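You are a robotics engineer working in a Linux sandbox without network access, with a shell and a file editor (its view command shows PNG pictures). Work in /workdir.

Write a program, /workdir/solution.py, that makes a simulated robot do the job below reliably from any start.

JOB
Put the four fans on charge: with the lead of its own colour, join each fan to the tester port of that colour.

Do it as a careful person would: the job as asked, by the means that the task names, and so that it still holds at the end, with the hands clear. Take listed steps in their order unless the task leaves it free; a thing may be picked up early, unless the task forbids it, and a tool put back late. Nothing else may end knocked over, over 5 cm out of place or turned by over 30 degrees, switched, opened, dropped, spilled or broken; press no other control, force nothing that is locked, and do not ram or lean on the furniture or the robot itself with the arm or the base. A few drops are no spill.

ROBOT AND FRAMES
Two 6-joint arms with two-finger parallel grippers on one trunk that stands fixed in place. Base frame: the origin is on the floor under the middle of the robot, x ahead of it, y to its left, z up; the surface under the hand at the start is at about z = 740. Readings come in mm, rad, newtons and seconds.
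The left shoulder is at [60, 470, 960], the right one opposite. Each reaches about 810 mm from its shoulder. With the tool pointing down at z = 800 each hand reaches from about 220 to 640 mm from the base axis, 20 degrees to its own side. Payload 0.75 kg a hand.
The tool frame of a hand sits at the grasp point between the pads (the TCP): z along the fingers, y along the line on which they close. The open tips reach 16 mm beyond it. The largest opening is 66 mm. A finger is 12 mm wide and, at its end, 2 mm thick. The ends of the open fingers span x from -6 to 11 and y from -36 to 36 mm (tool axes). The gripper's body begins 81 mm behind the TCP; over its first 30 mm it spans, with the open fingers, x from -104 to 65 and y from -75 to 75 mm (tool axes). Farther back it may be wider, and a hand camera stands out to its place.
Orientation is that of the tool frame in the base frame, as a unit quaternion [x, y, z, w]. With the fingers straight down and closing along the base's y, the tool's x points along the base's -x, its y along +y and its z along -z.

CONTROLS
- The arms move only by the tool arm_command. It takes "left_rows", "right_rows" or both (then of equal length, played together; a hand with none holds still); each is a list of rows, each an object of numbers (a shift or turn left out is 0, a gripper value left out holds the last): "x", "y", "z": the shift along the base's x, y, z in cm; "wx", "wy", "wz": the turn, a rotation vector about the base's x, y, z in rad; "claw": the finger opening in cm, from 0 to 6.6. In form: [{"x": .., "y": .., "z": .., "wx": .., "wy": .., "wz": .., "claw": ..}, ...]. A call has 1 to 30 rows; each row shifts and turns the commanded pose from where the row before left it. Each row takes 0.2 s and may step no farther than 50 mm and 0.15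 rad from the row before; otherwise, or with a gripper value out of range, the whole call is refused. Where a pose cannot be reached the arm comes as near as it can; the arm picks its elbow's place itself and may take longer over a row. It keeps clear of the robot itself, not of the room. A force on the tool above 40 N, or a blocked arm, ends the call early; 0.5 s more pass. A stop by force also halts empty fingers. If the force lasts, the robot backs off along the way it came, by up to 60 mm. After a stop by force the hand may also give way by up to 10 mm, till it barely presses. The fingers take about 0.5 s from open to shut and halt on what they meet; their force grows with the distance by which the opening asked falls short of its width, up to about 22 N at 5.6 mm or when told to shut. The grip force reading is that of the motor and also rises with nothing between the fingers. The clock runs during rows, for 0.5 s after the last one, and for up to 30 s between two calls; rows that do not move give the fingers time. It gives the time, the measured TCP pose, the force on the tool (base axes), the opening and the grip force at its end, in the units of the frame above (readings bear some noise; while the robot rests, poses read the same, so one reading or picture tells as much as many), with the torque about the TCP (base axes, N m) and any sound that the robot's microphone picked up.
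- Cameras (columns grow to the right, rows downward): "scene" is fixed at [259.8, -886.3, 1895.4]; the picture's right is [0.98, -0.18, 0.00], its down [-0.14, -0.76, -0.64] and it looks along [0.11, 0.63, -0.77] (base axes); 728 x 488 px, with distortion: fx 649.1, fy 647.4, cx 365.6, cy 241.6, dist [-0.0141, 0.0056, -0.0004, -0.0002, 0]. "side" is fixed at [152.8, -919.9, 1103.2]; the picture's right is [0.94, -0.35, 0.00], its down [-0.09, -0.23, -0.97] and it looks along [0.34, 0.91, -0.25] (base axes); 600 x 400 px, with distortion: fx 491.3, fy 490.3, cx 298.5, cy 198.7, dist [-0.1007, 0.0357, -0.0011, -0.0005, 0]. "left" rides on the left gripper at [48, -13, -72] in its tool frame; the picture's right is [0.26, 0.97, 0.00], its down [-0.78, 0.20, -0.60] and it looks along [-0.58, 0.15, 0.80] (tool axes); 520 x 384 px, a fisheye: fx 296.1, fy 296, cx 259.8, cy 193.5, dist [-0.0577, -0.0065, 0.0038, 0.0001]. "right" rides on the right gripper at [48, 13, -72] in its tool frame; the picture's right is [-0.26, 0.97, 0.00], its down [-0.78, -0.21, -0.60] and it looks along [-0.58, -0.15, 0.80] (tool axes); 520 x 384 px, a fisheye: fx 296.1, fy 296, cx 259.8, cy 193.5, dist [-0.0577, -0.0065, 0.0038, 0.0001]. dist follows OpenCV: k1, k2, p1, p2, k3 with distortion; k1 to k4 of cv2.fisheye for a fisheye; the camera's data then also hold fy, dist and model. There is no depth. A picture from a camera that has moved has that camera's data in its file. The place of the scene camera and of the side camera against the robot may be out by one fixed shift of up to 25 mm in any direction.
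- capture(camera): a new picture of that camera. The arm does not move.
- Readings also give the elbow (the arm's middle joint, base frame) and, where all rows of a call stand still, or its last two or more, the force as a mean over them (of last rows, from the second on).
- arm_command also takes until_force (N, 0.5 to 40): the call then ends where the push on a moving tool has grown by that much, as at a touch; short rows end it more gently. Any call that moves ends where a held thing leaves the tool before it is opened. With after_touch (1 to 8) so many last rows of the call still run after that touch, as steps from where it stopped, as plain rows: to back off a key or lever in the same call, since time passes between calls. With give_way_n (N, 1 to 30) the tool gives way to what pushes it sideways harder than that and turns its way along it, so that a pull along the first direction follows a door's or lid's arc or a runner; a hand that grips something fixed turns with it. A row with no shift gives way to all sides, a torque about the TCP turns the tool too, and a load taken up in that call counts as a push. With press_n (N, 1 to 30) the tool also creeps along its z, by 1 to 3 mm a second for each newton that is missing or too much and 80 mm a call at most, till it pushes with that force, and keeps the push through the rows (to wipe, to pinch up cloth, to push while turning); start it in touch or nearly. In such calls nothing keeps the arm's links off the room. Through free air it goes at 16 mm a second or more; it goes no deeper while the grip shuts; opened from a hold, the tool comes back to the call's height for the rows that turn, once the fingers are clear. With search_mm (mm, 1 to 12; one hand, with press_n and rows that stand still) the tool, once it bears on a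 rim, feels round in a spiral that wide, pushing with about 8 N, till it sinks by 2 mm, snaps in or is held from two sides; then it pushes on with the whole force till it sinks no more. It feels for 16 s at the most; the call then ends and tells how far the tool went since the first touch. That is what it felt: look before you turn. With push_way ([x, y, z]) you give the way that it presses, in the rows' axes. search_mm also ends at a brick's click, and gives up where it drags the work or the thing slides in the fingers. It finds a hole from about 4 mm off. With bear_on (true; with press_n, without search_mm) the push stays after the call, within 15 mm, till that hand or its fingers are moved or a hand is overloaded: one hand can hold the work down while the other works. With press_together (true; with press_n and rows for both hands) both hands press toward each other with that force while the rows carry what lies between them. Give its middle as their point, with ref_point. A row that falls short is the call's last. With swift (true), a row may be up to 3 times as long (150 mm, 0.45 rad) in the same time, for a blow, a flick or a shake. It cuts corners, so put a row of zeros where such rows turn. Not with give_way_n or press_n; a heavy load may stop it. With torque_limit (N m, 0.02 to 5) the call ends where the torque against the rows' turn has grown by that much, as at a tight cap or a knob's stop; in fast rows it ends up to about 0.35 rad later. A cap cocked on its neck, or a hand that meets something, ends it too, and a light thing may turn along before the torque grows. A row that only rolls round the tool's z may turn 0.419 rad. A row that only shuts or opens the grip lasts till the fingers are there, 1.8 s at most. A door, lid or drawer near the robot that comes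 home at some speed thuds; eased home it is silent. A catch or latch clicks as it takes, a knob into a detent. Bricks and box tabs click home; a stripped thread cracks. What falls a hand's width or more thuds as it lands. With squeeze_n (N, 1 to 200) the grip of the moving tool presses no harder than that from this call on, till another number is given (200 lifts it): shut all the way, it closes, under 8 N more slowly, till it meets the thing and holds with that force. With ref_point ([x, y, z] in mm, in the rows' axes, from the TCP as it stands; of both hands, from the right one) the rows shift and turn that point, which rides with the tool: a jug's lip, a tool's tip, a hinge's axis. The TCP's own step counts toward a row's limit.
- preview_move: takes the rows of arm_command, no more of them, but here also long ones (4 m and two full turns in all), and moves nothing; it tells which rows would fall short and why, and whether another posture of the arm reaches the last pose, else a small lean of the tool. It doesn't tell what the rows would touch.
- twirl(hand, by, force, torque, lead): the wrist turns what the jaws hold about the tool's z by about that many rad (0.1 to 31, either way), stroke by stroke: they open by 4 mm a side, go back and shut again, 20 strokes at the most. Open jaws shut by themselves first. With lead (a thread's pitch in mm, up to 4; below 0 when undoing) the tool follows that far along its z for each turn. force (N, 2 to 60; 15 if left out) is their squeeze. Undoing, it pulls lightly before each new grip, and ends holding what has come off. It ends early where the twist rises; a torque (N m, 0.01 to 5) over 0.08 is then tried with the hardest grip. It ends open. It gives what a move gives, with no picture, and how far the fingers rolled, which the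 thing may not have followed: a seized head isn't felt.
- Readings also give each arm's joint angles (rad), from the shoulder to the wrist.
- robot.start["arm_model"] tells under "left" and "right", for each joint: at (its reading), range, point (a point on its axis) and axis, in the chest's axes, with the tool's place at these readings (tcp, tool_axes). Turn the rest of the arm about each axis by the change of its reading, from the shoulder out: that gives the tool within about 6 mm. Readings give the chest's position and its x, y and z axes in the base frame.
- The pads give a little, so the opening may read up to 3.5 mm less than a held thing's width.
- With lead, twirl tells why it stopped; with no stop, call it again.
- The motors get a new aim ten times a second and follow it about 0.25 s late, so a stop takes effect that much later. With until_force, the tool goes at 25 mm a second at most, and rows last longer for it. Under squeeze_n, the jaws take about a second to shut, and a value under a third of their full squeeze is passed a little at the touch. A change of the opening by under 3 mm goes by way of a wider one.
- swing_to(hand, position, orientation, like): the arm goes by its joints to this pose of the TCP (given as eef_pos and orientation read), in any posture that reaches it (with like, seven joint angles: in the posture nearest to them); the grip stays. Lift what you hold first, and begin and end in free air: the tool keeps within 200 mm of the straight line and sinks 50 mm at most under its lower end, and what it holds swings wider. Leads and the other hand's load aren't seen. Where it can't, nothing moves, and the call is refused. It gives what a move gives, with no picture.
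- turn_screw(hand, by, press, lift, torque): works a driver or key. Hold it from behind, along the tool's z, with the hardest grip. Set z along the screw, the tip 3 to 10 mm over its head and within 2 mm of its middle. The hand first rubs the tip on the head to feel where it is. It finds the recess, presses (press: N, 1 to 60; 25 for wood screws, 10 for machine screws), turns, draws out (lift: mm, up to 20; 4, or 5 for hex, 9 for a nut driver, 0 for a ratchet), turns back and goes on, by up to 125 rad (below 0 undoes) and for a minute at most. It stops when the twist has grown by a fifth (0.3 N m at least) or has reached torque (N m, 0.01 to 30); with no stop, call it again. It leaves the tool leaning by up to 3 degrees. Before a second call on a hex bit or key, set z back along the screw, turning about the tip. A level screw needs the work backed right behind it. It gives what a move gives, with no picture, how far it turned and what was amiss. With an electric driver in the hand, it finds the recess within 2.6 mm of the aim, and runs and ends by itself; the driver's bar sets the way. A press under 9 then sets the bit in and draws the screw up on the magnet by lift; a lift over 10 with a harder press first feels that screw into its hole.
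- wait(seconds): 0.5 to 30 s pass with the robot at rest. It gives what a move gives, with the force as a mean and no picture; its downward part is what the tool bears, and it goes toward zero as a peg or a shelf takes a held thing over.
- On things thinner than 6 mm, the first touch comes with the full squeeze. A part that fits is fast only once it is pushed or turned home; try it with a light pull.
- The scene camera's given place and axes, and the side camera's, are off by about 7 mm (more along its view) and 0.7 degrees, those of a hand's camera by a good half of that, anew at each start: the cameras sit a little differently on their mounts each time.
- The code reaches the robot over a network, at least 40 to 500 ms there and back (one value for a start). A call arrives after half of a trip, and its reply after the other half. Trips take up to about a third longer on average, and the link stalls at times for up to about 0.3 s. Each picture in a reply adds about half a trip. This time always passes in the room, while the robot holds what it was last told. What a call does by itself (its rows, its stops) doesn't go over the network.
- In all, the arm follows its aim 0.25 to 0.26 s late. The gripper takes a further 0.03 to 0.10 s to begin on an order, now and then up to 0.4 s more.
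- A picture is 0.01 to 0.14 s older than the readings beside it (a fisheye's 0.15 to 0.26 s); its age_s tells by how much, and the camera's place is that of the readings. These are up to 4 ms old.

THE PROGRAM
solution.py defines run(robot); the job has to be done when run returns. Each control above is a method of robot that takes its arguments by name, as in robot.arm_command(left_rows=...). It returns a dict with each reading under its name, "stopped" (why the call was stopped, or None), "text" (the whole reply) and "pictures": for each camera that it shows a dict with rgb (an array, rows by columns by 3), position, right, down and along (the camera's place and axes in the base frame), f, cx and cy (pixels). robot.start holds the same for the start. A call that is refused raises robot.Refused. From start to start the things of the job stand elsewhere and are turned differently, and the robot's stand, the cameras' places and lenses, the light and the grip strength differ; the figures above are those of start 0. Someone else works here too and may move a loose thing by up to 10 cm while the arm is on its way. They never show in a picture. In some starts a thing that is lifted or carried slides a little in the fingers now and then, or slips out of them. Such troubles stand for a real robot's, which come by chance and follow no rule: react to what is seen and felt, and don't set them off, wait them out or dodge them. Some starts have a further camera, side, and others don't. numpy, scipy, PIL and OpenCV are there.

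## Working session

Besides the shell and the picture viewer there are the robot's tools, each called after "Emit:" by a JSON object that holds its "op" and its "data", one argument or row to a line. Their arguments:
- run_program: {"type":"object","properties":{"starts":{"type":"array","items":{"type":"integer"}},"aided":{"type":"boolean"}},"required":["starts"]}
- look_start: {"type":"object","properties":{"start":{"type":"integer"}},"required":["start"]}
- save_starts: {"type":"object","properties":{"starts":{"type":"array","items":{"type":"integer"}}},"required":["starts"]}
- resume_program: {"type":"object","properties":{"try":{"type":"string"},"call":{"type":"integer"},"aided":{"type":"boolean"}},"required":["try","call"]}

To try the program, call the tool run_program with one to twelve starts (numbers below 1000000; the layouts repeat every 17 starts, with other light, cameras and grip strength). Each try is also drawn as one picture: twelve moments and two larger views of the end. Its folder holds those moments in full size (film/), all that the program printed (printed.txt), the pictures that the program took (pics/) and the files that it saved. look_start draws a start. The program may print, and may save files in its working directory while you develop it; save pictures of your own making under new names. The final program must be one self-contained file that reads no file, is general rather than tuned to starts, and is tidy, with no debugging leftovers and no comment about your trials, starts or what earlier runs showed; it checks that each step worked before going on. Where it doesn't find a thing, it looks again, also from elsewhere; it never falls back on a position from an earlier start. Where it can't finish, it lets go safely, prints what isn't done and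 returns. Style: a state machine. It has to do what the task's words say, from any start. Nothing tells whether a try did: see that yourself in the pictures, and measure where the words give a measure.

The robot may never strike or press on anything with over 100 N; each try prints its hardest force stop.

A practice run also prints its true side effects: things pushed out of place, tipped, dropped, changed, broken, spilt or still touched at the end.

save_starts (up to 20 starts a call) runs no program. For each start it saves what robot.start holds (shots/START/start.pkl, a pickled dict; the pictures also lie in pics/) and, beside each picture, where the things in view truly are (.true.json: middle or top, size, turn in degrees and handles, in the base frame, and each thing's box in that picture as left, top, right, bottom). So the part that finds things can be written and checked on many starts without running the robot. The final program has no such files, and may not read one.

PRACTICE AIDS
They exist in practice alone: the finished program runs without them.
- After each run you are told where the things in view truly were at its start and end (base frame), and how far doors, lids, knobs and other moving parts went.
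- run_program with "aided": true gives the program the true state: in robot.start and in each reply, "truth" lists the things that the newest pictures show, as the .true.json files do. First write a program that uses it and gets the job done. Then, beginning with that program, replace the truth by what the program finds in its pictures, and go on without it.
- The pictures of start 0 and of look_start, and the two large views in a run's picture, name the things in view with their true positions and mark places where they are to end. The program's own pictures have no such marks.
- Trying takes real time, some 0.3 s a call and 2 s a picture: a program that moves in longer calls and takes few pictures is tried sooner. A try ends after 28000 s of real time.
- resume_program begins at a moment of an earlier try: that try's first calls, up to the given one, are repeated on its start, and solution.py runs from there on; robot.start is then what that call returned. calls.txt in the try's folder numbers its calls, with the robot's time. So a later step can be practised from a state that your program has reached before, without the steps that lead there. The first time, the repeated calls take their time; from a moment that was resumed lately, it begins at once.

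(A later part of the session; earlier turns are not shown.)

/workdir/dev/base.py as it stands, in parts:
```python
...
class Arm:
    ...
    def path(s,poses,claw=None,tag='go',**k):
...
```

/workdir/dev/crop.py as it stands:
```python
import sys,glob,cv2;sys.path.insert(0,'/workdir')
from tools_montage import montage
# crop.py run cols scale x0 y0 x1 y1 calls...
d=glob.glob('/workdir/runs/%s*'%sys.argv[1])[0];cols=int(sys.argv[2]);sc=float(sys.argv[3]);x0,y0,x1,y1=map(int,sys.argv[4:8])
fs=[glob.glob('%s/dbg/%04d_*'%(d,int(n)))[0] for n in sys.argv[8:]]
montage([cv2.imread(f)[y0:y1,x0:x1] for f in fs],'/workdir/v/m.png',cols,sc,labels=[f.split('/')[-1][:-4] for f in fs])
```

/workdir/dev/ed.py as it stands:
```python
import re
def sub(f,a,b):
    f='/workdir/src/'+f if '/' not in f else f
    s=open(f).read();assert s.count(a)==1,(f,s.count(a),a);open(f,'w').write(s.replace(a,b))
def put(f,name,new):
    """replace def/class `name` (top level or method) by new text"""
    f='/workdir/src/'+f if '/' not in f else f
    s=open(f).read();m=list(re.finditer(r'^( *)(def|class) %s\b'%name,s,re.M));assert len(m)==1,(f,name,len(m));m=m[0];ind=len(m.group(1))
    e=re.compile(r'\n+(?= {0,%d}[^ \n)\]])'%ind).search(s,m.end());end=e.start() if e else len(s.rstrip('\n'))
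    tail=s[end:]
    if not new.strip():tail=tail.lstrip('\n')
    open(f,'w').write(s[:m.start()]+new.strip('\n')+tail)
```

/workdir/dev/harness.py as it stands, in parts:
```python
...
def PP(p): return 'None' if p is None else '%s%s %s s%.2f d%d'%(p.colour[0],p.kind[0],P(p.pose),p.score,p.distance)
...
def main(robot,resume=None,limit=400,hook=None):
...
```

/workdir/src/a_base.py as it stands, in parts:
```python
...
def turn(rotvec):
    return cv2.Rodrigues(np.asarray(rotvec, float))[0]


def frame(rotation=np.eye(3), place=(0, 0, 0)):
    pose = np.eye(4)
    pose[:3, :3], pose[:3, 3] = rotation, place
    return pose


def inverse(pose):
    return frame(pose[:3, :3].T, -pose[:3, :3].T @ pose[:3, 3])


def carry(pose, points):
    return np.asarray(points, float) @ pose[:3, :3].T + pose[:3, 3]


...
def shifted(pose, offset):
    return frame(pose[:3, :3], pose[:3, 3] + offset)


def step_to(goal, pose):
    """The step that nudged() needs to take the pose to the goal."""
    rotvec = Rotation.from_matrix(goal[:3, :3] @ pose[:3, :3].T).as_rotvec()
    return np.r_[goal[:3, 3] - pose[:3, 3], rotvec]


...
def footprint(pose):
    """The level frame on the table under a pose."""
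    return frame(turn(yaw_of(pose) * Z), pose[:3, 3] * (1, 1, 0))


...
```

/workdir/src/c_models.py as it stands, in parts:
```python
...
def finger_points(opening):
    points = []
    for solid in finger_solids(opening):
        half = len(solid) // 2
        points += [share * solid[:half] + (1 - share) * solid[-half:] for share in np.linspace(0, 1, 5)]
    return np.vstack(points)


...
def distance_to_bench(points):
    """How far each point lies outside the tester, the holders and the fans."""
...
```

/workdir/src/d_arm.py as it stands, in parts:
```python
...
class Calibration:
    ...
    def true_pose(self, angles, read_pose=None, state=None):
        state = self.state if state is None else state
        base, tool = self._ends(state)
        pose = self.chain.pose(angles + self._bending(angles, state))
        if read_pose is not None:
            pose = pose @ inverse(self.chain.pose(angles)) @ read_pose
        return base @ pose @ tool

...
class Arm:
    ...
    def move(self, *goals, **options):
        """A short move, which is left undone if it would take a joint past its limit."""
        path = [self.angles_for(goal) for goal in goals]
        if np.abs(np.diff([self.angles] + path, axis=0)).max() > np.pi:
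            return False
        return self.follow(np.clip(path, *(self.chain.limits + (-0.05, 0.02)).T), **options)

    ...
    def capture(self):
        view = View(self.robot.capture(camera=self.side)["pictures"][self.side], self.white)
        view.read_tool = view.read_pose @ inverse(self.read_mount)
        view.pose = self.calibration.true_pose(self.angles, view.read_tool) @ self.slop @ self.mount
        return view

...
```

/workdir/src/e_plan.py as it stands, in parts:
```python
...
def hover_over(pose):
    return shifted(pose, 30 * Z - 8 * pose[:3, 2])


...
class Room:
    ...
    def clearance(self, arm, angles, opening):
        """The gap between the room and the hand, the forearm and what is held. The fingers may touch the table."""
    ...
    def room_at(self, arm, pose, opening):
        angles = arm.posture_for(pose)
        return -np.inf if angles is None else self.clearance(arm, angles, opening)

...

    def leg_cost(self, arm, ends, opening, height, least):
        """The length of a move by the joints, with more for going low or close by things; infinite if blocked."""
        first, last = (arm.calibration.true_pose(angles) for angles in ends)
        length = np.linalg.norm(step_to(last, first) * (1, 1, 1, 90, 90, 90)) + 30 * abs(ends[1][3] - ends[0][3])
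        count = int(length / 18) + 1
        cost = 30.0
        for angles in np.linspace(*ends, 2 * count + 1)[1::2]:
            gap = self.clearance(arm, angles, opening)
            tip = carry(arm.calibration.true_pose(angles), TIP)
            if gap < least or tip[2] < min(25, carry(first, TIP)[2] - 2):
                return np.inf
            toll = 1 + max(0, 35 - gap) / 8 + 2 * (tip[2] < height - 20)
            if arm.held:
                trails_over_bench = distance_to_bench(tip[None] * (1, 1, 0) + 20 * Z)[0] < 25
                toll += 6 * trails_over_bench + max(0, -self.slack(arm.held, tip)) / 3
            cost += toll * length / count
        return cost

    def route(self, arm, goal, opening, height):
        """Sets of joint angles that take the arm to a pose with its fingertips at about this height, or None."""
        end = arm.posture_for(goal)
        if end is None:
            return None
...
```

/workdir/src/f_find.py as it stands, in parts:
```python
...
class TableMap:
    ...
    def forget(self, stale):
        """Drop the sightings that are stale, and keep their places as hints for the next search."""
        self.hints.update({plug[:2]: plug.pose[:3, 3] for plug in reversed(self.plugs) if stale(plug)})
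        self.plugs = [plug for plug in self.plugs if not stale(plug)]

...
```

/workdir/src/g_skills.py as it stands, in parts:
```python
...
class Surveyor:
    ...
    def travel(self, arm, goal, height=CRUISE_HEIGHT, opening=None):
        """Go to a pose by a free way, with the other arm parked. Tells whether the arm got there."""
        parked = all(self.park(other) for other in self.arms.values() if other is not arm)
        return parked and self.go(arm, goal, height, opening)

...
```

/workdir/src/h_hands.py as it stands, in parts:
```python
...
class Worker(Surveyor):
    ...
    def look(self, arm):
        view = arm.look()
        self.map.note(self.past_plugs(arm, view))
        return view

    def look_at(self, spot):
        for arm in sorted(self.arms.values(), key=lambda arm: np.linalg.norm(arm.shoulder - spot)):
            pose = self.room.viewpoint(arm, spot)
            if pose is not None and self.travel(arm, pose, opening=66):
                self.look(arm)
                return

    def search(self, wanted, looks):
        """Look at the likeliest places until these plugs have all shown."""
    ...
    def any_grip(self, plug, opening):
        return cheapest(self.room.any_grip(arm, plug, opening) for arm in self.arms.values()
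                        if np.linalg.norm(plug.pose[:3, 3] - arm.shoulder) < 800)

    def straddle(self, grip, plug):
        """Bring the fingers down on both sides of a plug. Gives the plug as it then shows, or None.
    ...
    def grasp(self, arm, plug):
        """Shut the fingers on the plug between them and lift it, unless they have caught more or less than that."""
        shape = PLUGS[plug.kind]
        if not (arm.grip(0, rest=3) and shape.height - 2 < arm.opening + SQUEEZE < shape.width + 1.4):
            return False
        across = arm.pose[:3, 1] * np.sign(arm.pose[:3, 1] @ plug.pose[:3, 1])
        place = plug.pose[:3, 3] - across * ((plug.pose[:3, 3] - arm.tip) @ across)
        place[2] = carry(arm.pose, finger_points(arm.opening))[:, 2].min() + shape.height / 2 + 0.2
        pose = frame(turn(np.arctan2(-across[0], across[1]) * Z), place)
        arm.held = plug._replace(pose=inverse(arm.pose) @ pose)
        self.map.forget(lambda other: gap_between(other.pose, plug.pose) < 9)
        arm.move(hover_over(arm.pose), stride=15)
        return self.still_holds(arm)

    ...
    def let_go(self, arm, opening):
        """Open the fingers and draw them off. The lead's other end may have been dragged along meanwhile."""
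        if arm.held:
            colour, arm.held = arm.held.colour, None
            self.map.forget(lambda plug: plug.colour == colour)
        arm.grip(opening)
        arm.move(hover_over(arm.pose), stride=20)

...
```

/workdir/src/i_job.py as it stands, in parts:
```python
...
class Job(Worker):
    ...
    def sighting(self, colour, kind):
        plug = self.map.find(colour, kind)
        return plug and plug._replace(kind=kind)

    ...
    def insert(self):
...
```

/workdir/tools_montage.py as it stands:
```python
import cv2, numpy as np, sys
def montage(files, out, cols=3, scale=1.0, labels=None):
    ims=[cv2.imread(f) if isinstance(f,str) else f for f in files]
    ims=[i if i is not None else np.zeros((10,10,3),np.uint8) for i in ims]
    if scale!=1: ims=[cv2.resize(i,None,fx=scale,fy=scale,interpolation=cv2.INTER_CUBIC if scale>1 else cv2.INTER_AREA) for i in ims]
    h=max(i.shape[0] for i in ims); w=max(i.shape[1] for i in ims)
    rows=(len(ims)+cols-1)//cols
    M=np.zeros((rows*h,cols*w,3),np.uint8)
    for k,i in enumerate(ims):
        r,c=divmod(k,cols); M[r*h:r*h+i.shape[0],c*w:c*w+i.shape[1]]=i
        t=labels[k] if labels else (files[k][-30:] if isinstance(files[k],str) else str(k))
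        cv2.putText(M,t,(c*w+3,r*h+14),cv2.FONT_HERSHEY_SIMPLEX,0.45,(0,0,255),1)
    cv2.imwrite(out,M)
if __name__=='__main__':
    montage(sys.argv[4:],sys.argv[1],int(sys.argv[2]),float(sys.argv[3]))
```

```bash
cd /workdir && cat dev/off.py | head -40; cat dev/lib.py; ls shots; ls dev
```

```text
from exp import *
import json
class Fake:
    def __init__(s,n): s.start=pickle.load(open('/workdir/shots/%d/start.pkl'%n,'rb'))
def truth_of(things):
    fans=[t['centre'] for t in things if t['name']=='hand fan']
    return fans
def layout(n):
    T={}
    for f in glob.glob('/workdir/shots/%d/pics/*.true.json'%n):
        for t in json.load(open(f))['things']:
            T[t['name']+(str(t['centre'][1]) if t['name']=='hand fan' else '')]=t
    fans=[t['centre'] for k,t in T.items() if k.startswith('hand fan')]
    b=np.array([round(np.mean(fans,0)[0])-93.3,round(np.mean(fans,0)[1]/50)*50,740])
    plugs={}
    for k,t in T.items():
        if k.endswith('plug'):
            c,kind=k.split()[:2];yaw=np.radians(t['yaw']+90)
            plugs[c,kind]=resting(PLUGS[kind],(np.array(t['centre'])-b+1.5*heading(yaw))*(1,1,0),yaw)
    return b,plugs
PORTS=['green','purple','blue','yellow'];FANS=['purple','green','yellow','blue']
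def sock(c,k): return seated_pose(k,PORT_YS[PORTS.index(c)] if k=='wide' else FAN_YS[FANS.index(c)])
def put(a,pose):
    a.angles=a.posture_for(pose);a.read_pose=a.chain.pose(a.angles);a.command=a.read_pose
import glob,sys
sys.path.insert(0,'/workdir')
for _f in sorted(glob.glob('/workdir/src/*.py')):
    exec(compile(open(_f).read(),_f,'exec'))
np.set_printoptions(precision=2,suppress=True,linewidth=200)
import pickle
from tools_montage import montage
def bgr(view,sc=1): return cv2.resize(np.clip(view.image[...,::-1]*190,0,255).astype(np.uint8),None,fx=sc,fy=sc,interpolation=cv2.INTER_CUBIC)
def dots(im,px,sc,col,r=1):
    for u in px: cv2.circle(im,tuple(np.round((u+.5)*sc-.5).astype(int).tolist()),r,col,-1)
def overlay(view,edges,cam,fit,sc=2,im=None):
    im=bgr(view,sc) if im is None else im;px=edges.outline(view,cam)[0]
    dots(im,px[fit.matched],sc,(0,255,0));dots(im,px[fit.seen&~fit.matched],sc,(0,0,255));return im
class Rec:
    def __init__(s,robot): s.r=robot;s.start=robot.start;s.Refused=robot.Refused;s.log=[('start',{},robot.start)]
    def __getattr__(s,n):
        def f(**k):
            r=getattr(s.r,n)(**k);s.log.append((n,k,r));return r
        return f
    def dump(s): pickle.dump(s.log,open('log.pkl','wb'))
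def draw_plug(im,view,p,sc,cam=None):
    cam=view.pose if cam is None else cam
    loc=inverse(p.pose)@cam;sh=PLUGS[p.kind]
    dots(im,plug_edges(sh,p.colour,loc[:3,3]).outline(view,loc)[0],sc,(0,0,255))
    u=(view.project([[20,0,0],[40,0,0]],loc)*sc).astype(int);cv2.line(im,tuple(u[0].tolist()),tuple(u[1].tolist()),(0,255,255),1)
    cv2.putText(im,'%s%.2f'%(p.kind[0],p.score),tuple(u[1].tolist()),0,.45,(255,255,255))
0
1
10
11
12
13
14
15
16
2
3
4
5
6
7
8
9
__pycache__
ba0.pkl
ba0.py
ba004.pkl
ba1.py
ba2.py
base.py
brief.sh
cam.py
caps004.pkl
ck_a.pkl
ck_b.pkl
ck_c.pkl
ck_d.pkl
ck_e.pkl
col.py
crop.py
data.py
ed.py
exp.py
fcs.pkl
fing.py
fing2.py
fing3.py
fr.py
harness.py
kin.py
lib.py
off.py
stiff.py
t1.py
t10.py
t11.py
t12.py
t13.py
t14.py
t15.py
t16.py
t17.py
t18.py
t19.py
t2.py
t20.py
t21.py
t22.py
t23.py
t24.py
t25.py
t26.py
t27.py
t3.py
t4.py
t5.py
t6.py
t7.py
t8.py
t9.py
views.py
vis.py
```

```bash
cd /workdir && ls runs/028_start54/dbg | sed -n '45,90p' | tr '\n' ' '; python3 dev/crop.py 028_start54 3 0.5 0 0 1040 768 $(ls runs/028_start54/dbg | cut -c1-4 | awk '$1>=308 && $1<=392' | sed -n '1p;2p;3p;7p;8p;12p;13p;14p;16p' | sed 's/^0*//')
```

```text
0196_insert.jpg 0209_choose.jpg 0211_choose.jpg 0214_choose.jpg 0216_choose.jpg 0218_choose.jpg 0221_approach.jpg 0226_pick.jpg 0230_insert.jpg 0233_insert.jpg 0247_choose.jpg 0250_approach.jpg 0252_approach.jpg 0257_pick.jpg 0263_pick.jpg 0267_insert.jpg 0270_insert.jpg 0285_approach.jpg 0290_pick.jpg 0294_insert.jpg 0297_insert.jpg 0310_approach.jpg 0312_approach.jpg 0314_approach.jpg 0319_pick.jpg 0325_pick.jpg 0331_pick.jpg 0336_choose.jpg 0338_approach.jpg 0340_approach.jpg 0345_pick.jpg 0351_pick.jpg 0357_pick.jpg 0367_choose.jpg 0369_approach.jpg 0371_approach.jpg 0376_pick.jpg 0381_choose.jpg 0383_approach.jpg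 0389_choose.jpg 0391_approach.jpg 0396_pick.jpg 0401_choose.jpg 0403_approach.jpg 0408_pick.jpg 0414_pick.jpg 
```

View /workdir/v/m.png

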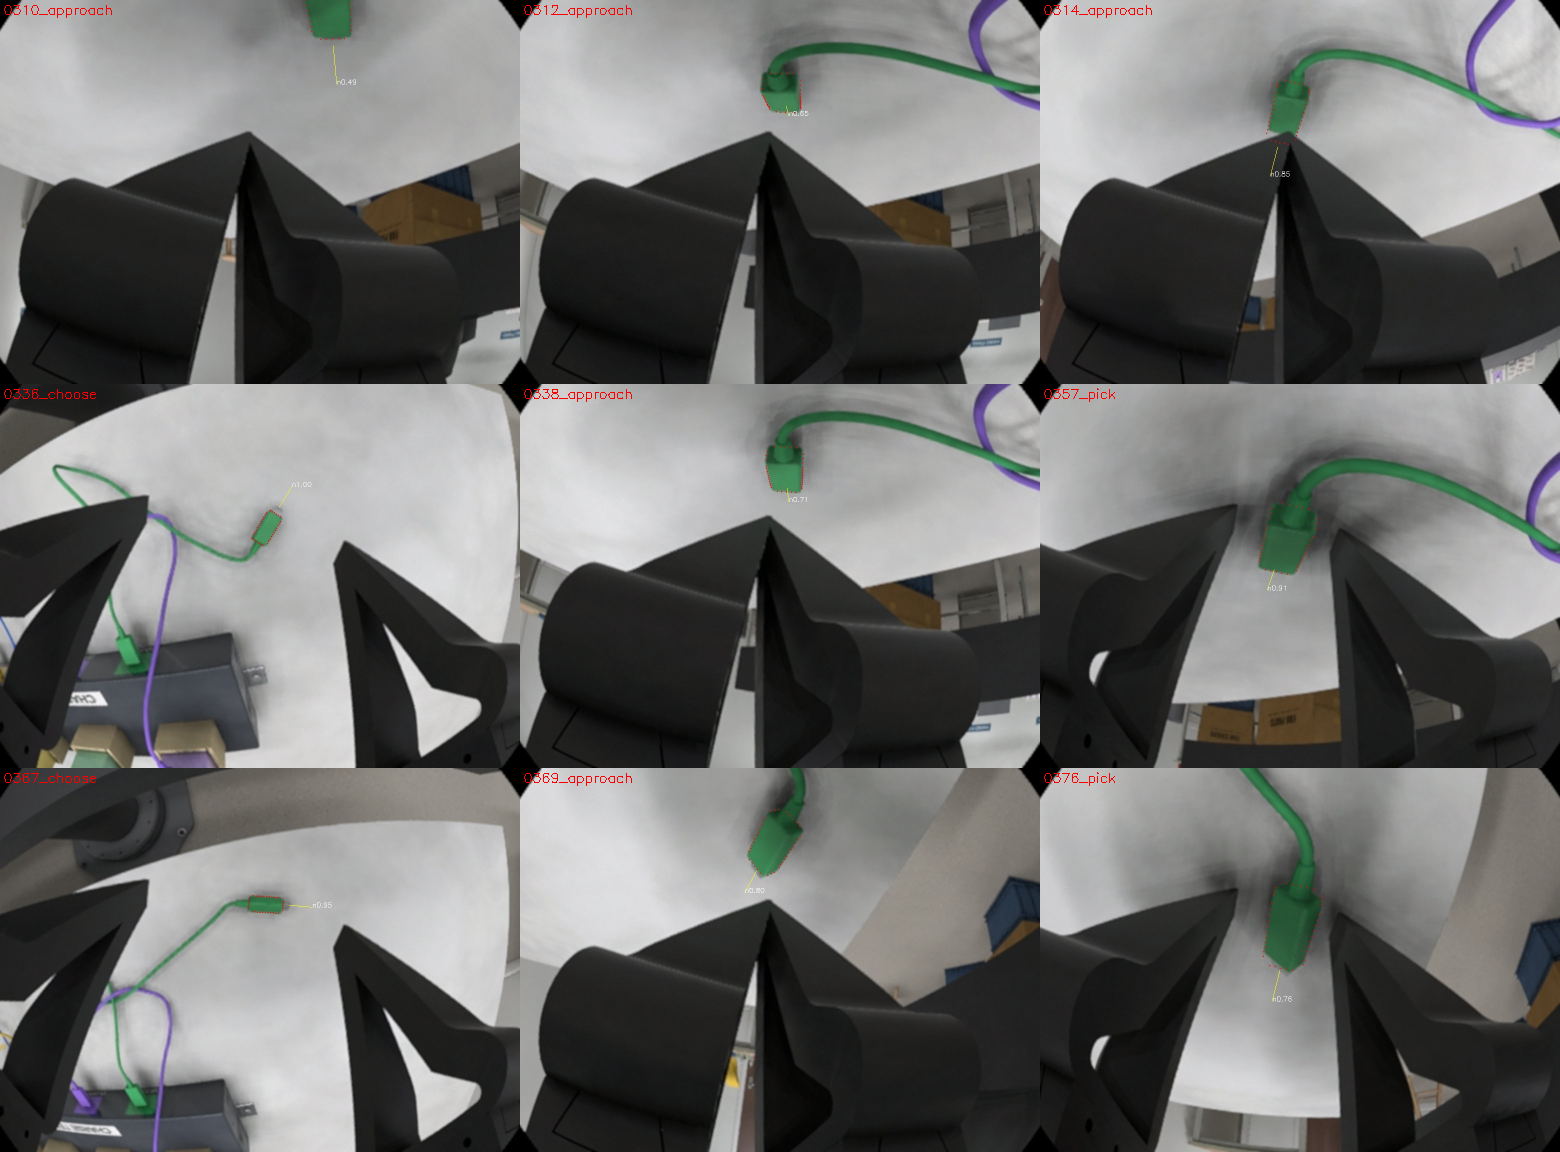

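```bash
cd /workdir && ls runs/028_start51/dbg | sed -n '76,125p' | tr '\n' ' '; python3 dev/crop.py 028_start51 3 0.5 0 0 1040 768 314 328 340 348 350 365 382 416 505
```

```text
0348_choose.jpg 0350_approach.jpg 0355_pick.jpg 0365_choose.jpg 0367_approach.jpg 0372_pick.jpg 0382_choose.jpg 0384_approach.jpg 0389_pick.jpg 0399_choose.jpg 0401_approach.jpg 0406_pick.jpg 0416_choose.jpg 0418_approach.jpg 0423_pick.jpg 0433_choose.jpg 0435_approach.jpg 0440_pick.jpg 0450_choose.jpg 0452_approach.jpg 0457_pick.jpg 0467_choose.jpg 0469_approach.jpg 0474_pick.jpg 0484_choose.jpg 0486_approach.jpg 0491_pick.jpg 0505_choose.jpg 0508_approach.jpg 0510_approach.jpg 0515_pick.jpg 0521_pick.jpg 0531_choose.jpg 0533_approach.jpg 0538_pick.jpg 0543_inspect.jpg 0545_inspect.jpg 0547_inspect.jpg 0550_inspect.jpg 0553_find.jpg 0555_find.jpg 0557_find.jpg 0559_find.jpg 0561_find.jpg 0563_find.jpg 0566_approach.jpg 0571_pick.jpg 0577_find.jpg 0579_find.jpg 0581_find.jpg 
```

View /workdir/v/m.png

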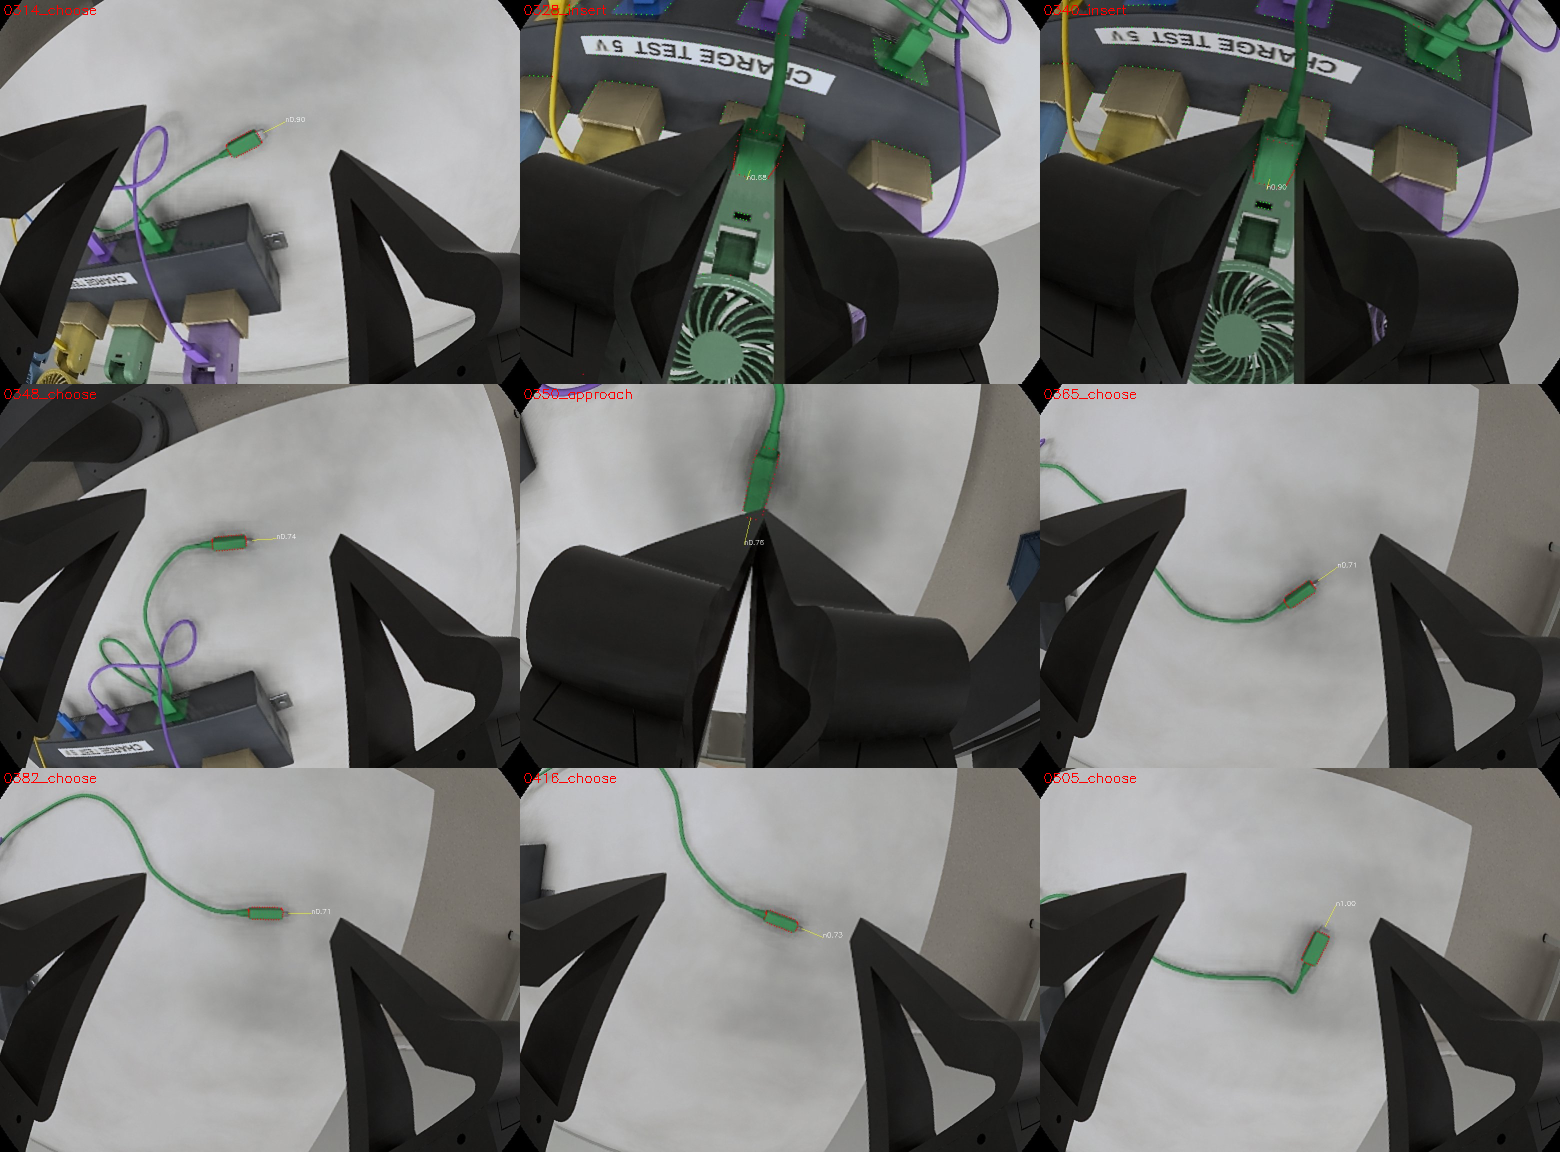

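```bash
cd /workdir && cp -r src old/src_v4 && python3 - <<'E'
import sys;sys.path.insert(0,'dev')
from ed import *
sub('h_hands.py',"np.sign(arm.pose[:3, 1] @ plug.pose[:3, 1])","np.sign(arm.pose[:3, 1] @ footprint(plug.pose)[:3, 1])")
E
cat > dev/x_topple.py <<'E'
from harness import *
import harness
def make(tilts):
    def hook(job,state):
        arm=job.arms['left'];key=('green','narrow');spot=job.plug.pose[:3,3]
        for tilt in tilts+[None]:
            STATE[0]='exp'
            job.map.forget(lambda p:p.colour=='green');job.look_at(spot*(1,1,0));plug=job.sighting(*key)
            if not plug: print('lost');break
            grip=job.room.any_grip(arm,plug,33)
            job.travel(arm,hover_over(grip.pose),opening=33)
            p2=job.straddle(grip,plug) or plug
            ok=job.grasp(arm,p2);print('RESULT width',arm.opening,PP(plug))
            if tilt is None or not ok: break
            hand=inverse(footprint(plug.pose))@grip.pose
            for lift in range(5,90,3):
                pose=footprint(plug.pose)@frame(turn(tilt*X),lift*Z)@hand
                if job.room.room_at(arm,pose,30)>5:break
            print('TILT',tilt,'lift',lift,job.room.room_at(arm,pose,30))
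            job.travel(arm,shifted(pose,25*Z),60);arm.move(pose,stride=8)
            arm.held=None;arm.grip(30);arm.look();arm.move(shifted(arm.pose,-25*arm.pose[:3,2]),stride=10);arm.move(hover_over(arm.pose))
            spot=plug.pose[:3,3]
        return None
    return hook
E
cat > solution.py <<'E'
import sys;sys.path.insert(0,'/workdir/dev')
import harness,x_topple
def run(robot): harness.main(robot,resume=((28,51),382),hook=x_topple.make([1.05,1.05,1.05,-1.05,-1.05,-1.05,-1.05,-1.05]))
E
ls runs/028_start51/ck | tr '\n' ' ' | cut -c300-600
```

```text
63.pkl 0265.pkl 0267.pkl 0269.pkl 0271.pkl 0273.pkl 0275.pkl 0277.pkl 0279.pkl 0281.pkl 0283.pkl 0285.pkl 0292.pkl 0298.pkl 0300.pkl 0302.pkl 0309.pkl 0312.pkl 0314.pkl 0317.pkl 0319.pkl 0326.pkl 0327.pkl 0340.pkl 0346.pkl 0348.pkl 0350.pkl 0357.pkl 0363.pkl 0365.pkl 0367.pkl 0374.pkl 0380.pkl 0382.p
```

Emit:
{"op": "resume_program", "data": {
  "try": "028_start51",
  "call": 382
}}

```text
start 51: the program ran to its end; ended at 931 s after 76 calls; force stops 0; side effects: ct lead green usb c is still touched; picture: runs/029_start51/film.png
truly, at the start (base frame, mm): purple lead middle [317.0, 387.0, 742.0]; purple wide plug middle [434.0, 418.0, 744.0], turned -86.0 degrees; purple narrow plug middle [436.0, 370.0, 744.0], turned -86.0 degrees; green lead middle [428.0, 239.0, 742.0]; green wide plug middle [514.0, 325.0, 744.0], turned -56.0 degrees; green narrow plug middle [540.0, 285.0, 744.0], turned -56.0 degrees; yellow lead middle [291.0, -244.0, 742.0]; yellow wide plug middle [370.0, -151.0, 744.0], turned -52.0 degrees; yellow narrow plug middle [399.0, -190.0, 744.0], turned -52.0 degrees; blue lead middle [512.0, -359.0, 742.0]; blue wide plug middle [629.0, -393.0, 744.0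], turned -118.0 degrees; blue narrow plug middle [606.0, -435.0, 744.0], turned -118.0 degrees; hand fan middle [555.0, -159.0, 898.0], turned -90.0 degrees; hand fan middle [555.0, 159.0, 898.0], turned -90.0 degrees; hand fan middle [555.0, -53.0, 898.0], turned -90.0 degrees; hand fan middle [555.0, 53.0, 898.0], turned -90.0 degrees
truly, at the end (base frame, mm): purple lead middle [404.0, 134.0, 792.0]; purple wide plug middle [447.0, 42.0, 771.0], turned -91.0 degrees; purple narrow plug middle [510.0, 157.0, 871.0], turned -83.0 degrees; green lead middle [339.0, 392.0, 744.0]; green wide plug middle [406.0, 259.0, 746.0], turned -74.0 degrees; green narrow plug middle [445.0, 502.0, 748.0], turned 28.0 degrees; yellow lead middle [395.0, -70.0, 785.0]; yellow wide plug middle [447.0, -125.0, 771.0], turned -91.0 degrees; yellow narrow plug middle [511.0, -53.0, 871.0], turned -91.0 degrees; blue lead middle [386.0, -136.0, 789.0]; blue wide plug middle [448.0, -42.0, 771.0], turned -90.0 degrees; blue narrow plug middle [511.0, -159.0, 872.0], turned -91.0 degrees; hand fan middle [555.0, -159.0, 898.0], turned -90.0 degrees; hand fan middle [555.0, 159.0, 898.0], turned -90.0 degrees
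seated 7 t=930 sb=7.0
```

```bash
cd /workdir && grep -E "RESULT|TILT [-0-9]|!call|go |lost|Error" runs/029_start51/out.txt | cut -c1-160; grep -n -E "pop|!call" runs/028_start51/out.txt | cut -c1-120 | grep -v snap; python3 dev/crop.py 029_start51 3 0.5 0 0 1040 768 $(ls runs/029_start51/dbg | cut -c1-4 | head -9 | sed 's/^0*//')
```

```text
RESULT width 7.4 gn [-56.1 475.1   6.4] ypr[99.9  3.  90.8] s0.70 d245
TILT 1.05 lift 26 6.219660767107452
RESULT width 7.6 gn [-58.7 476.4   6.8] ypr[107.7   1.4  93.1] s0.69 d245
TILT 1.05 lift 26 6.2196860672958145
RESULT width 7.3 gn [-61.5 476.3   6.7] ypr[116.5   2.8  93.4] s0.68 d245
TILT 1.05 lift 26 6.21974899276168
RESULT width 7.5 gn [-63.8 476.7   6.5] ypr[124.7   5.5  93.4] s0.70 d246
TILT -1.05 lift 26 6.219019205701542
   !call 442 stopped None heard pop 
RESULT width 13.8 gn [-14.2 502.5  10.7] ypr[-62.5   4.8 -45.2] s0.68 d256
267:   !call 310 stopped stopped in row 10 (left hand): the held thing left the tool; the commanded pose is now the meas
463:   !call 584 stopped None heard pop 
```

View /workdir/v/m.png

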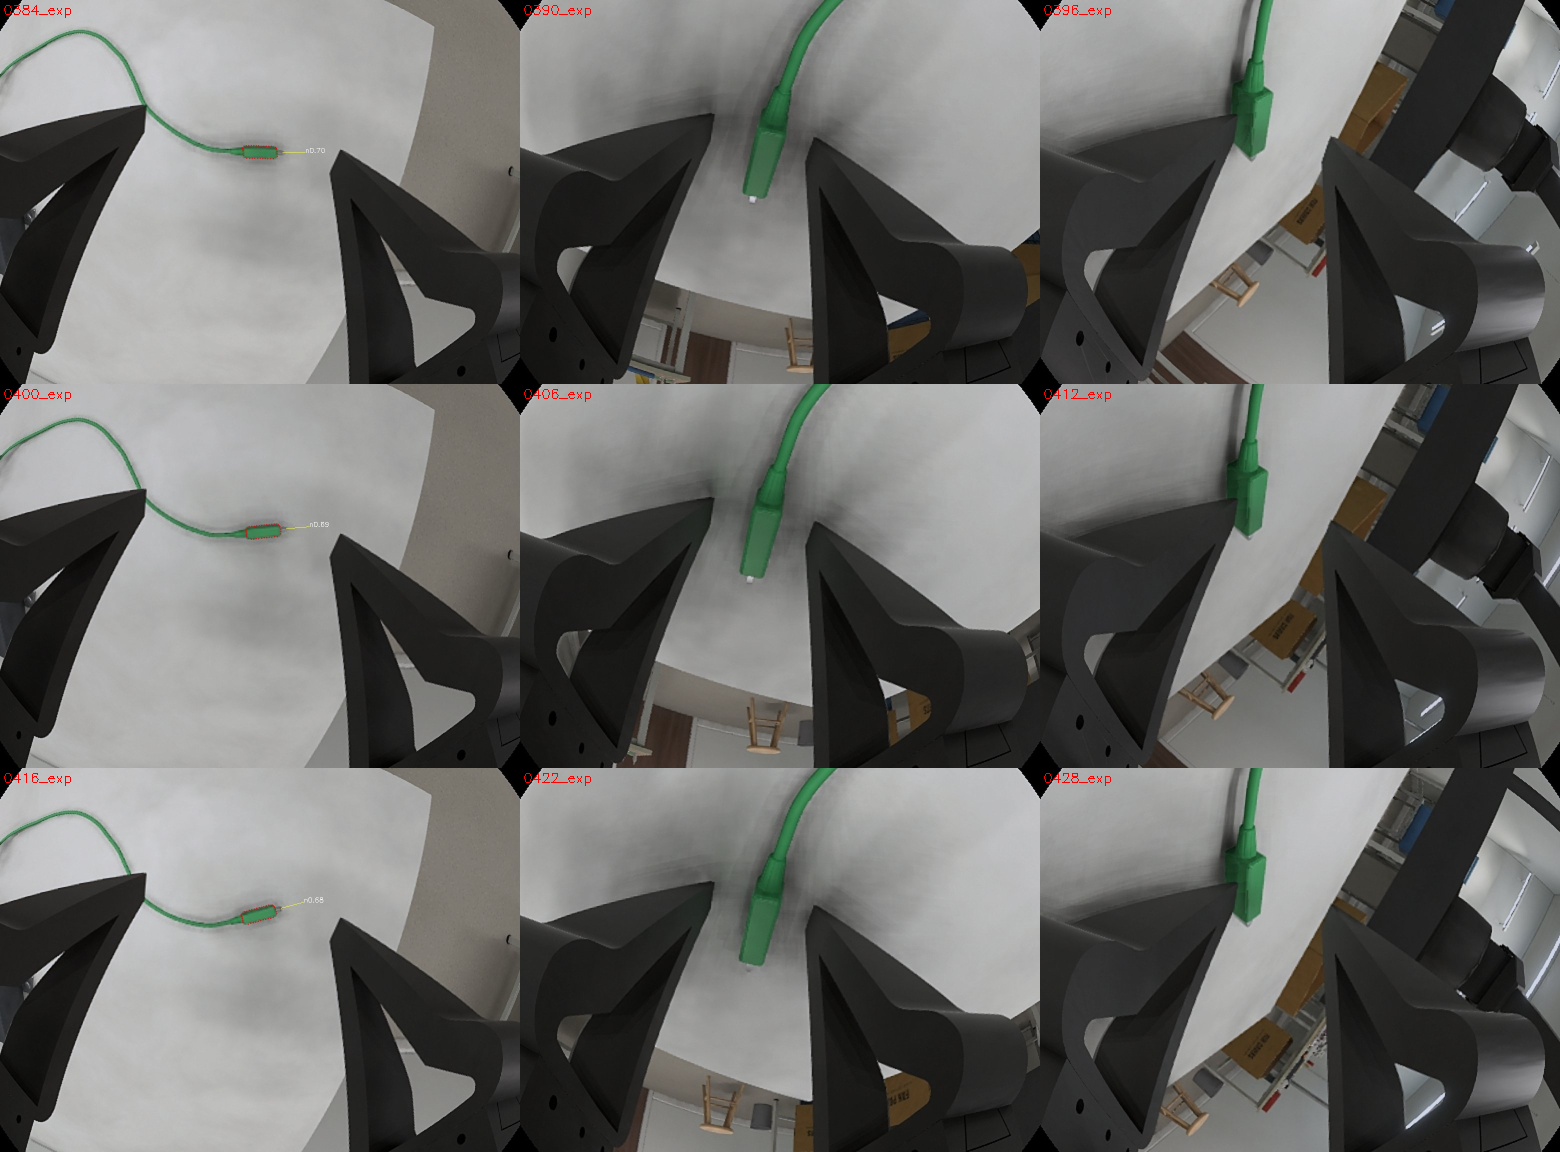

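```bash
cd /workdir && python3 - <<'E'
import sys;sys.path.insert(0,'dev')
from ed import *
put('e_plan.py','leg_cost','''
    def leg_cost(self, arm, ends, opening, height, least):
        """The length of a move by the joints, with more for going low or close by things; infinite if blocked."""
        first, last = (arm.calibration.true_pose(angles) for angles in ends)
        length = np.linalg.norm(step_to(last, first) * (1, 1, 1, 90, 90, 90)) + 30 * abs(ends[1][3] - ends[0][3])
        count = int(length / 18) + 1
        cost = 30.0
        for angles in np.linspace(*ends, 2 * count + 1)[1::2]:
            gap = self.clearance(arm, angles, opening)
            tip = carry(arm.calibration.true_pose(angles), TIP)
            if gap < least or tip[2] < min(25, carry(first, TIP)[2] - 2):
                return np.inf
            toll = 1 + max(0, 35 - gap) / 8 + 2 * (tip[2] < height - 20)
            if arm.held:
                slack, slack_now = self.slack(arm.held, np.array([tip, arm.tip]))
                if slack < min(0, slack_now - 12):
                    return np.inf
                trails_over_bench = distance_to_bench(tip[None] * (1, 1, 0) + 20 * Z)[0] < 25
                toll += 6 * trails_over_bench + max(0, 50 - slack) / 15
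            cost += toll * length / count
        return cost
''')
E
cat > dev/x_topple.py <<'E'
from harness import *
import harness
def make(treat):
    def hook(job,state):
        arm=job.arms['left'];key=('green','narrow');spot=job.plug.pose[:3,3]
        for i in range(99):
            STATE[0]='exp'
            job.map.forget(lambda p:p.colour=='green');job.look_at(spot*(1,1,0));plug=job.sighting(*key)
            if not plug: job.search([key],8);plug=job.sighting(*key)
            if not plug: print('lost');break
            grip=job.room.any_grip(arm,plug,33)
            job.travel(arm,hover_over(grip.pose),opening=33)
            p2=job.straddle(grip,plug) or plug
            arm.grip(0,rest=3);w=arm.opening;print('RESULT width',w,PP(plug))
            if w<5: arm.grip(33);arm.move(hover_over(arm.pose));continue
            arm.held=plug._replace(pose=inverse(arm.pose)@shifted(footprint(p2.pose),5*Z))
            kind='flat' if 11<w<13 else 'side' if w<8.5 else 'diag'
            t=treat(kind)
            if t is None: job.let_go(arm,30);break
            H,yaw,tilt,D,wait=t
            print('TREAT',kind,t)
            hand=inverse(footprint(p2.pose))@arm.pose
            arm.move(hover_over(arm.pose),stride=15)
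            spot=np.array([-60.,390,0]);F=frame(turn(yaw*Z),spot)
            job.travel(arm,shifted(F@hand,(0,-D,H)),H)
            if wait:arm.robot.wait(seconds=wait)
            for lift in range(0,90,3):
                pose=F@frame(turn(tilt*X),lift*Z)@hand
                if job.room.room_at(arm,pose,30)>5 and carry(pose,finger_points(30))[:,2].min()>0:break
            arm.move(shifted(pose,(0,-D,H-lift)),stride=20)
            arm.move(shifted(pose,(0,-D/3,H/4)),shifted(pose,8*Z),pose,stride=15);arm.look()
            arm.held=None;arm.grip(30);arm.move(shifted(arm.pose,-25*arm.pose[:3,2]),stride=10);arm.move(hover_over(arm.pose))
        return None
    return hook
E
cat > solution.py <<'E'
import sys;sys.path.insert(0,'/workdir/dev')
import harness,x_topple
T={'side':[(170,0.3,-0.9,100,0),(170,0.3,0,100,0),(60,0.3,-0.9,100,0),(170,0.3,-0.7,100,0),(170,1.5,-0.9,100,0)],
   'flat':[(170,0.3,0,100,10),(170,1.5,0,100,10),(170,1.5,0,20,10),(170,0.3,0,20,10),(170,0.0,0,100,10),(170,1.5,0,100,10),(170,1.5,0,0,10)],
   'diag':[(170,0.3,0,100,0)]*3}
def run(robot): harness.main(robot,resume=((28,51),382),hook=x_topple.make(lambda k:T[k].pop(0) if T[k] else None))
E
```

```text
(no output)
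```

Emit:
{"op": "resume_program", "data": {
  "try": "028_start51",
  "call": 382
}}

```text
start 51: the program ran to its end; ended at 985 s after 112 calls; force stops 0; side effects: none; picture: runs/030_start51/film.png
truly, at the start (base frame, mm): purple lead middle [317.0, 387.0, 742.0]; purple wide plug middle [434.0, 418.0, 744.0], turned -86.0 degrees; purple narrow plug middle [436.0, 370.0, 744.0], turned -86.0 degrees; green lead middle [428.0, 239.0, 742.0]; green wide plug middle [514.0, 325.0, 744.0], turned -56.0 degrees; green narrow plug middle [540.0, 285.0, 744.0], turned -56.0 degrees; yellow lead middle [291.0, -244.0, 742.0]; yellow wide plug middle [370.0, -151.0, 744.0], turned -52.0 degrees; yellow narrow plug middle [399.0, -190.0, 744.0], turned -52.0 degrees; blue lead middle [512.0, -359.0, 742.0]; blue wide plug middle [629.0, -393.0, 744.0], turned -118.0 degrees; blue narrow plug middle [606.0, -435.0, 744.0], turned -118.0 degrees; hand fan middle [555.0, -159.0, 898.0], turned -90.0 degrees; hand fan middle [555.0, 159.0, 898.0], turned -90.0 degrees; hand fan middle [555.0, -53.0, 898.0], turned -90.0 degrees; hand fan middle [555.0, 53.0, 898.0], turned -90.0 degrees
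truly, at the end (base frame, mm): purple lead middle [403.0, 133.0, 794.0]; purple wide plug middle [447.0, 42.0, 771.0], turned -91.0 degrees; purple narrow plug middle [510.0, 157.0, 871.0], turned -83.0 degrees; green lead middle [429.0, 240.0, 763.0]; green wide plug middle [446.0, 126.0, 771.0], turned -95.0 degrees; green narrow plug middle [426.0, 343.0, 748.0], turned 137.0 degrees; yellow lead middle [395.0, -70.0, 785.0]; yellow wide plug middle [447.0, -125.0, 771.0], turned -91.0 degrees; yellow narrow plug middle [511.0, -53.0, 871.0], turned -91.0 degrees; blue lead middle [386.0, -136.0, 789.0]; blue wide plug middle [448.0, -42.0, 771.0], turned -90.0 degrees; blue narrow plug middle [511.0, -159.0, 872.0], turned -91.0 degrees; hand fan middle [555.0, 159.0, 898.0], turned -90.0 degrees; hand fan middle [555.0, 53.0, 898.0], turned -90.0 degrees; hand fan middle [555.0, -159.0, 898.0], turned -90.0 degrees; hand fan middle [555.0, -53.0, 898.0], turned -90.0 degrees
seated 7 t=985 sb=7.0
```

```bash
cd /workdir && grep -E "RESULT|TREAT|!call|go |lost|Error" runs/030_start51/out.txt | cut -c1-160; python3 dev/crop.py 030_start51 4 0.36 0 0 1040 768 $(grep -oE "look [0-9]+" runs/030_start51/out.txt | cut -d' ' -f2 | head -16)
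```

```text
RESULT width 7.7 gn [-56.2 475.1   6.4] ypr[99.8  3.1 91. ] s0.70 d245
TREAT side (170, 0.3, -0.9, 100, 0)
RESULT width 11.7 gn [-62.  408.8  13.2] ypr[35.4 31.5 -3. ] s0.77 d239
TREAT flat (170, 0.3, 0, 100, 10)
RESULT width 7.4 gn [-64.5 395.6   5.7] ypr[47.3 -0.  -0.3] s0.97 d240
TREAT side (170, 0.3, 0, 100, 0)
RESULT width 7.3 gn [-68.3 386.5   6.9] ypr[62.1 -1.8 91.7] s0.77 d237
TREAT side (60, 0.3, -0.9, 100, 0)
RESULT width 7.6 gn [-67.4 389.6   6.7] ypr[44.7 -0.4 91.3] s0.77 d238
TREAT side (170, 0.3, -0.7, 100, 0)
RESULT width 7.5 gn [-73.2 391.9   3.3] ypr[49.7  0.   0.2] s0.96 d242
TREAT side (170, 1.5, -0.9, 100, 0)
   !call 481 stopped None heard thud 
RESULT width 7.5 gn [-31.5 340.7  10.8] ypr[47.5  3.  58.4] s0.80 d248
```

View /workdir/v/m.png

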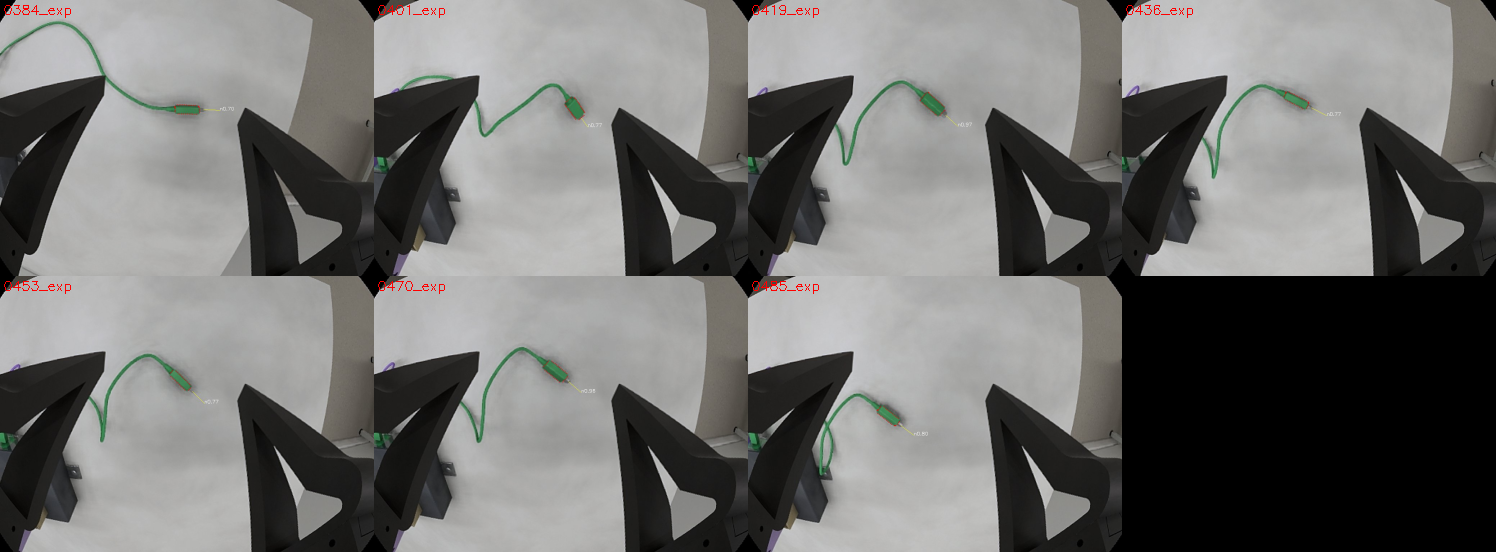

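```bash
cd /workdir && cat > dev/x_topple.py <<'E'
from harness import *
import harness
def snap(job,tag):
    for c in ('scene','side'):
        try:p=job.robot.capture(camera=c)['pictures'][c]
        except Exception: continue
        cv2.imwrite('%s_%s.png'%(tag,c),p['rgb'][...,::-1])
def make(treat):
    def hook(job,state):
        arm=job.arms['left'];key=('green','narrow');spot=job.plug.pose[:3,3]
        for i in range(99):
            STATE[0]='exp'
            job.map.forget(lambda p:p.colour=='green');job.look_at(spot*(1,1,0));plug=job.sighting(*key)
            if not plug: job.search([key],8);plug=job.sighting(*key)
            if not plug: print('lost');break
            snap(job,'rest%d'%i)
            grip=job.room.any_grip(arm,plug,33)
            job.travel(arm,hover_over(grip.pose),opening=33)
            p2=job.straddle(grip,plug) or plug
            arm.grip(0,rest=3);w=arm.opening;print('RESULT width',w,PP(plug))
            if w<5: arm.grip(33);arm.move(hover_over(arm.pose));continue
            arm.held=plug._replace(pose=inverse(arm.pose)@shifted(footprint(p2.pose),5*Z))
            kind='flat' if 11<w<13 else 'side' if w<8.5 else 'diag'
            t=treat(kind)
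            if t is None: job.let_go(arm,30);break
            H,yaw,tilt,x,y=t
            print('TREAT',kind,t)
            hand=inverse(footprint(p2.pose))@arm.pose
            arm.move(hover_over(arm.pose),stride=15)
            spot=np.array([x,y,0.]);F=frame(turn(yaw*Z),spot)
            if H>60:
                job.travel(arm,shifted(F@hand,(0,-110,H)),H);arm.look();snap(job,'hang%d'%i)
            for lift in range(0,90,3):
                pose=F@frame(turn(tilt*X),lift*Z)@hand
                if job.room.room_at(arm,pose,30)>5 and carry(pose,finger_points(30))[:,2].min()>0:break
            job.travel(arm,shifted(pose,(0,-25,25)),40)
            arm.move(shifted(pose,8*Z),pose,stride=15);arm.look()
            arm.held=None;arm.grip(30);arm.move(shifted(arm.pose,-25*arm.pose[:3,2]),stride=10);arm.move(hover_over(arm.pose))
        return None
    return hook
E
cat > solution.py <<'E'
import sys;sys.path.insert(0,'/workdir/dev')
import harness,x_topple
T={'side':[(40,1.2,-0.9,-60,490),(220,1.2,-0.9,-60,490),(220,1.2,0.9,-60,490),(40,1.2,-0.9,-60,505),(40,1.2,0.9,-60,505)],
   'flat':[(220,1.2,0,-60,490),(220,0.3,0,-60,470),(220,1.2,0,-60,400),(220,1.2,0,-60,490)],
   'diag':[(40,1.2,0,-60,490)]*3}
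def run(robot): harness.main(robot,resume=((28,51),382),hook=x_topple.make(lambda k:T[k].pop(0) if T[k] else None))
E
```

```text
(no output)
```

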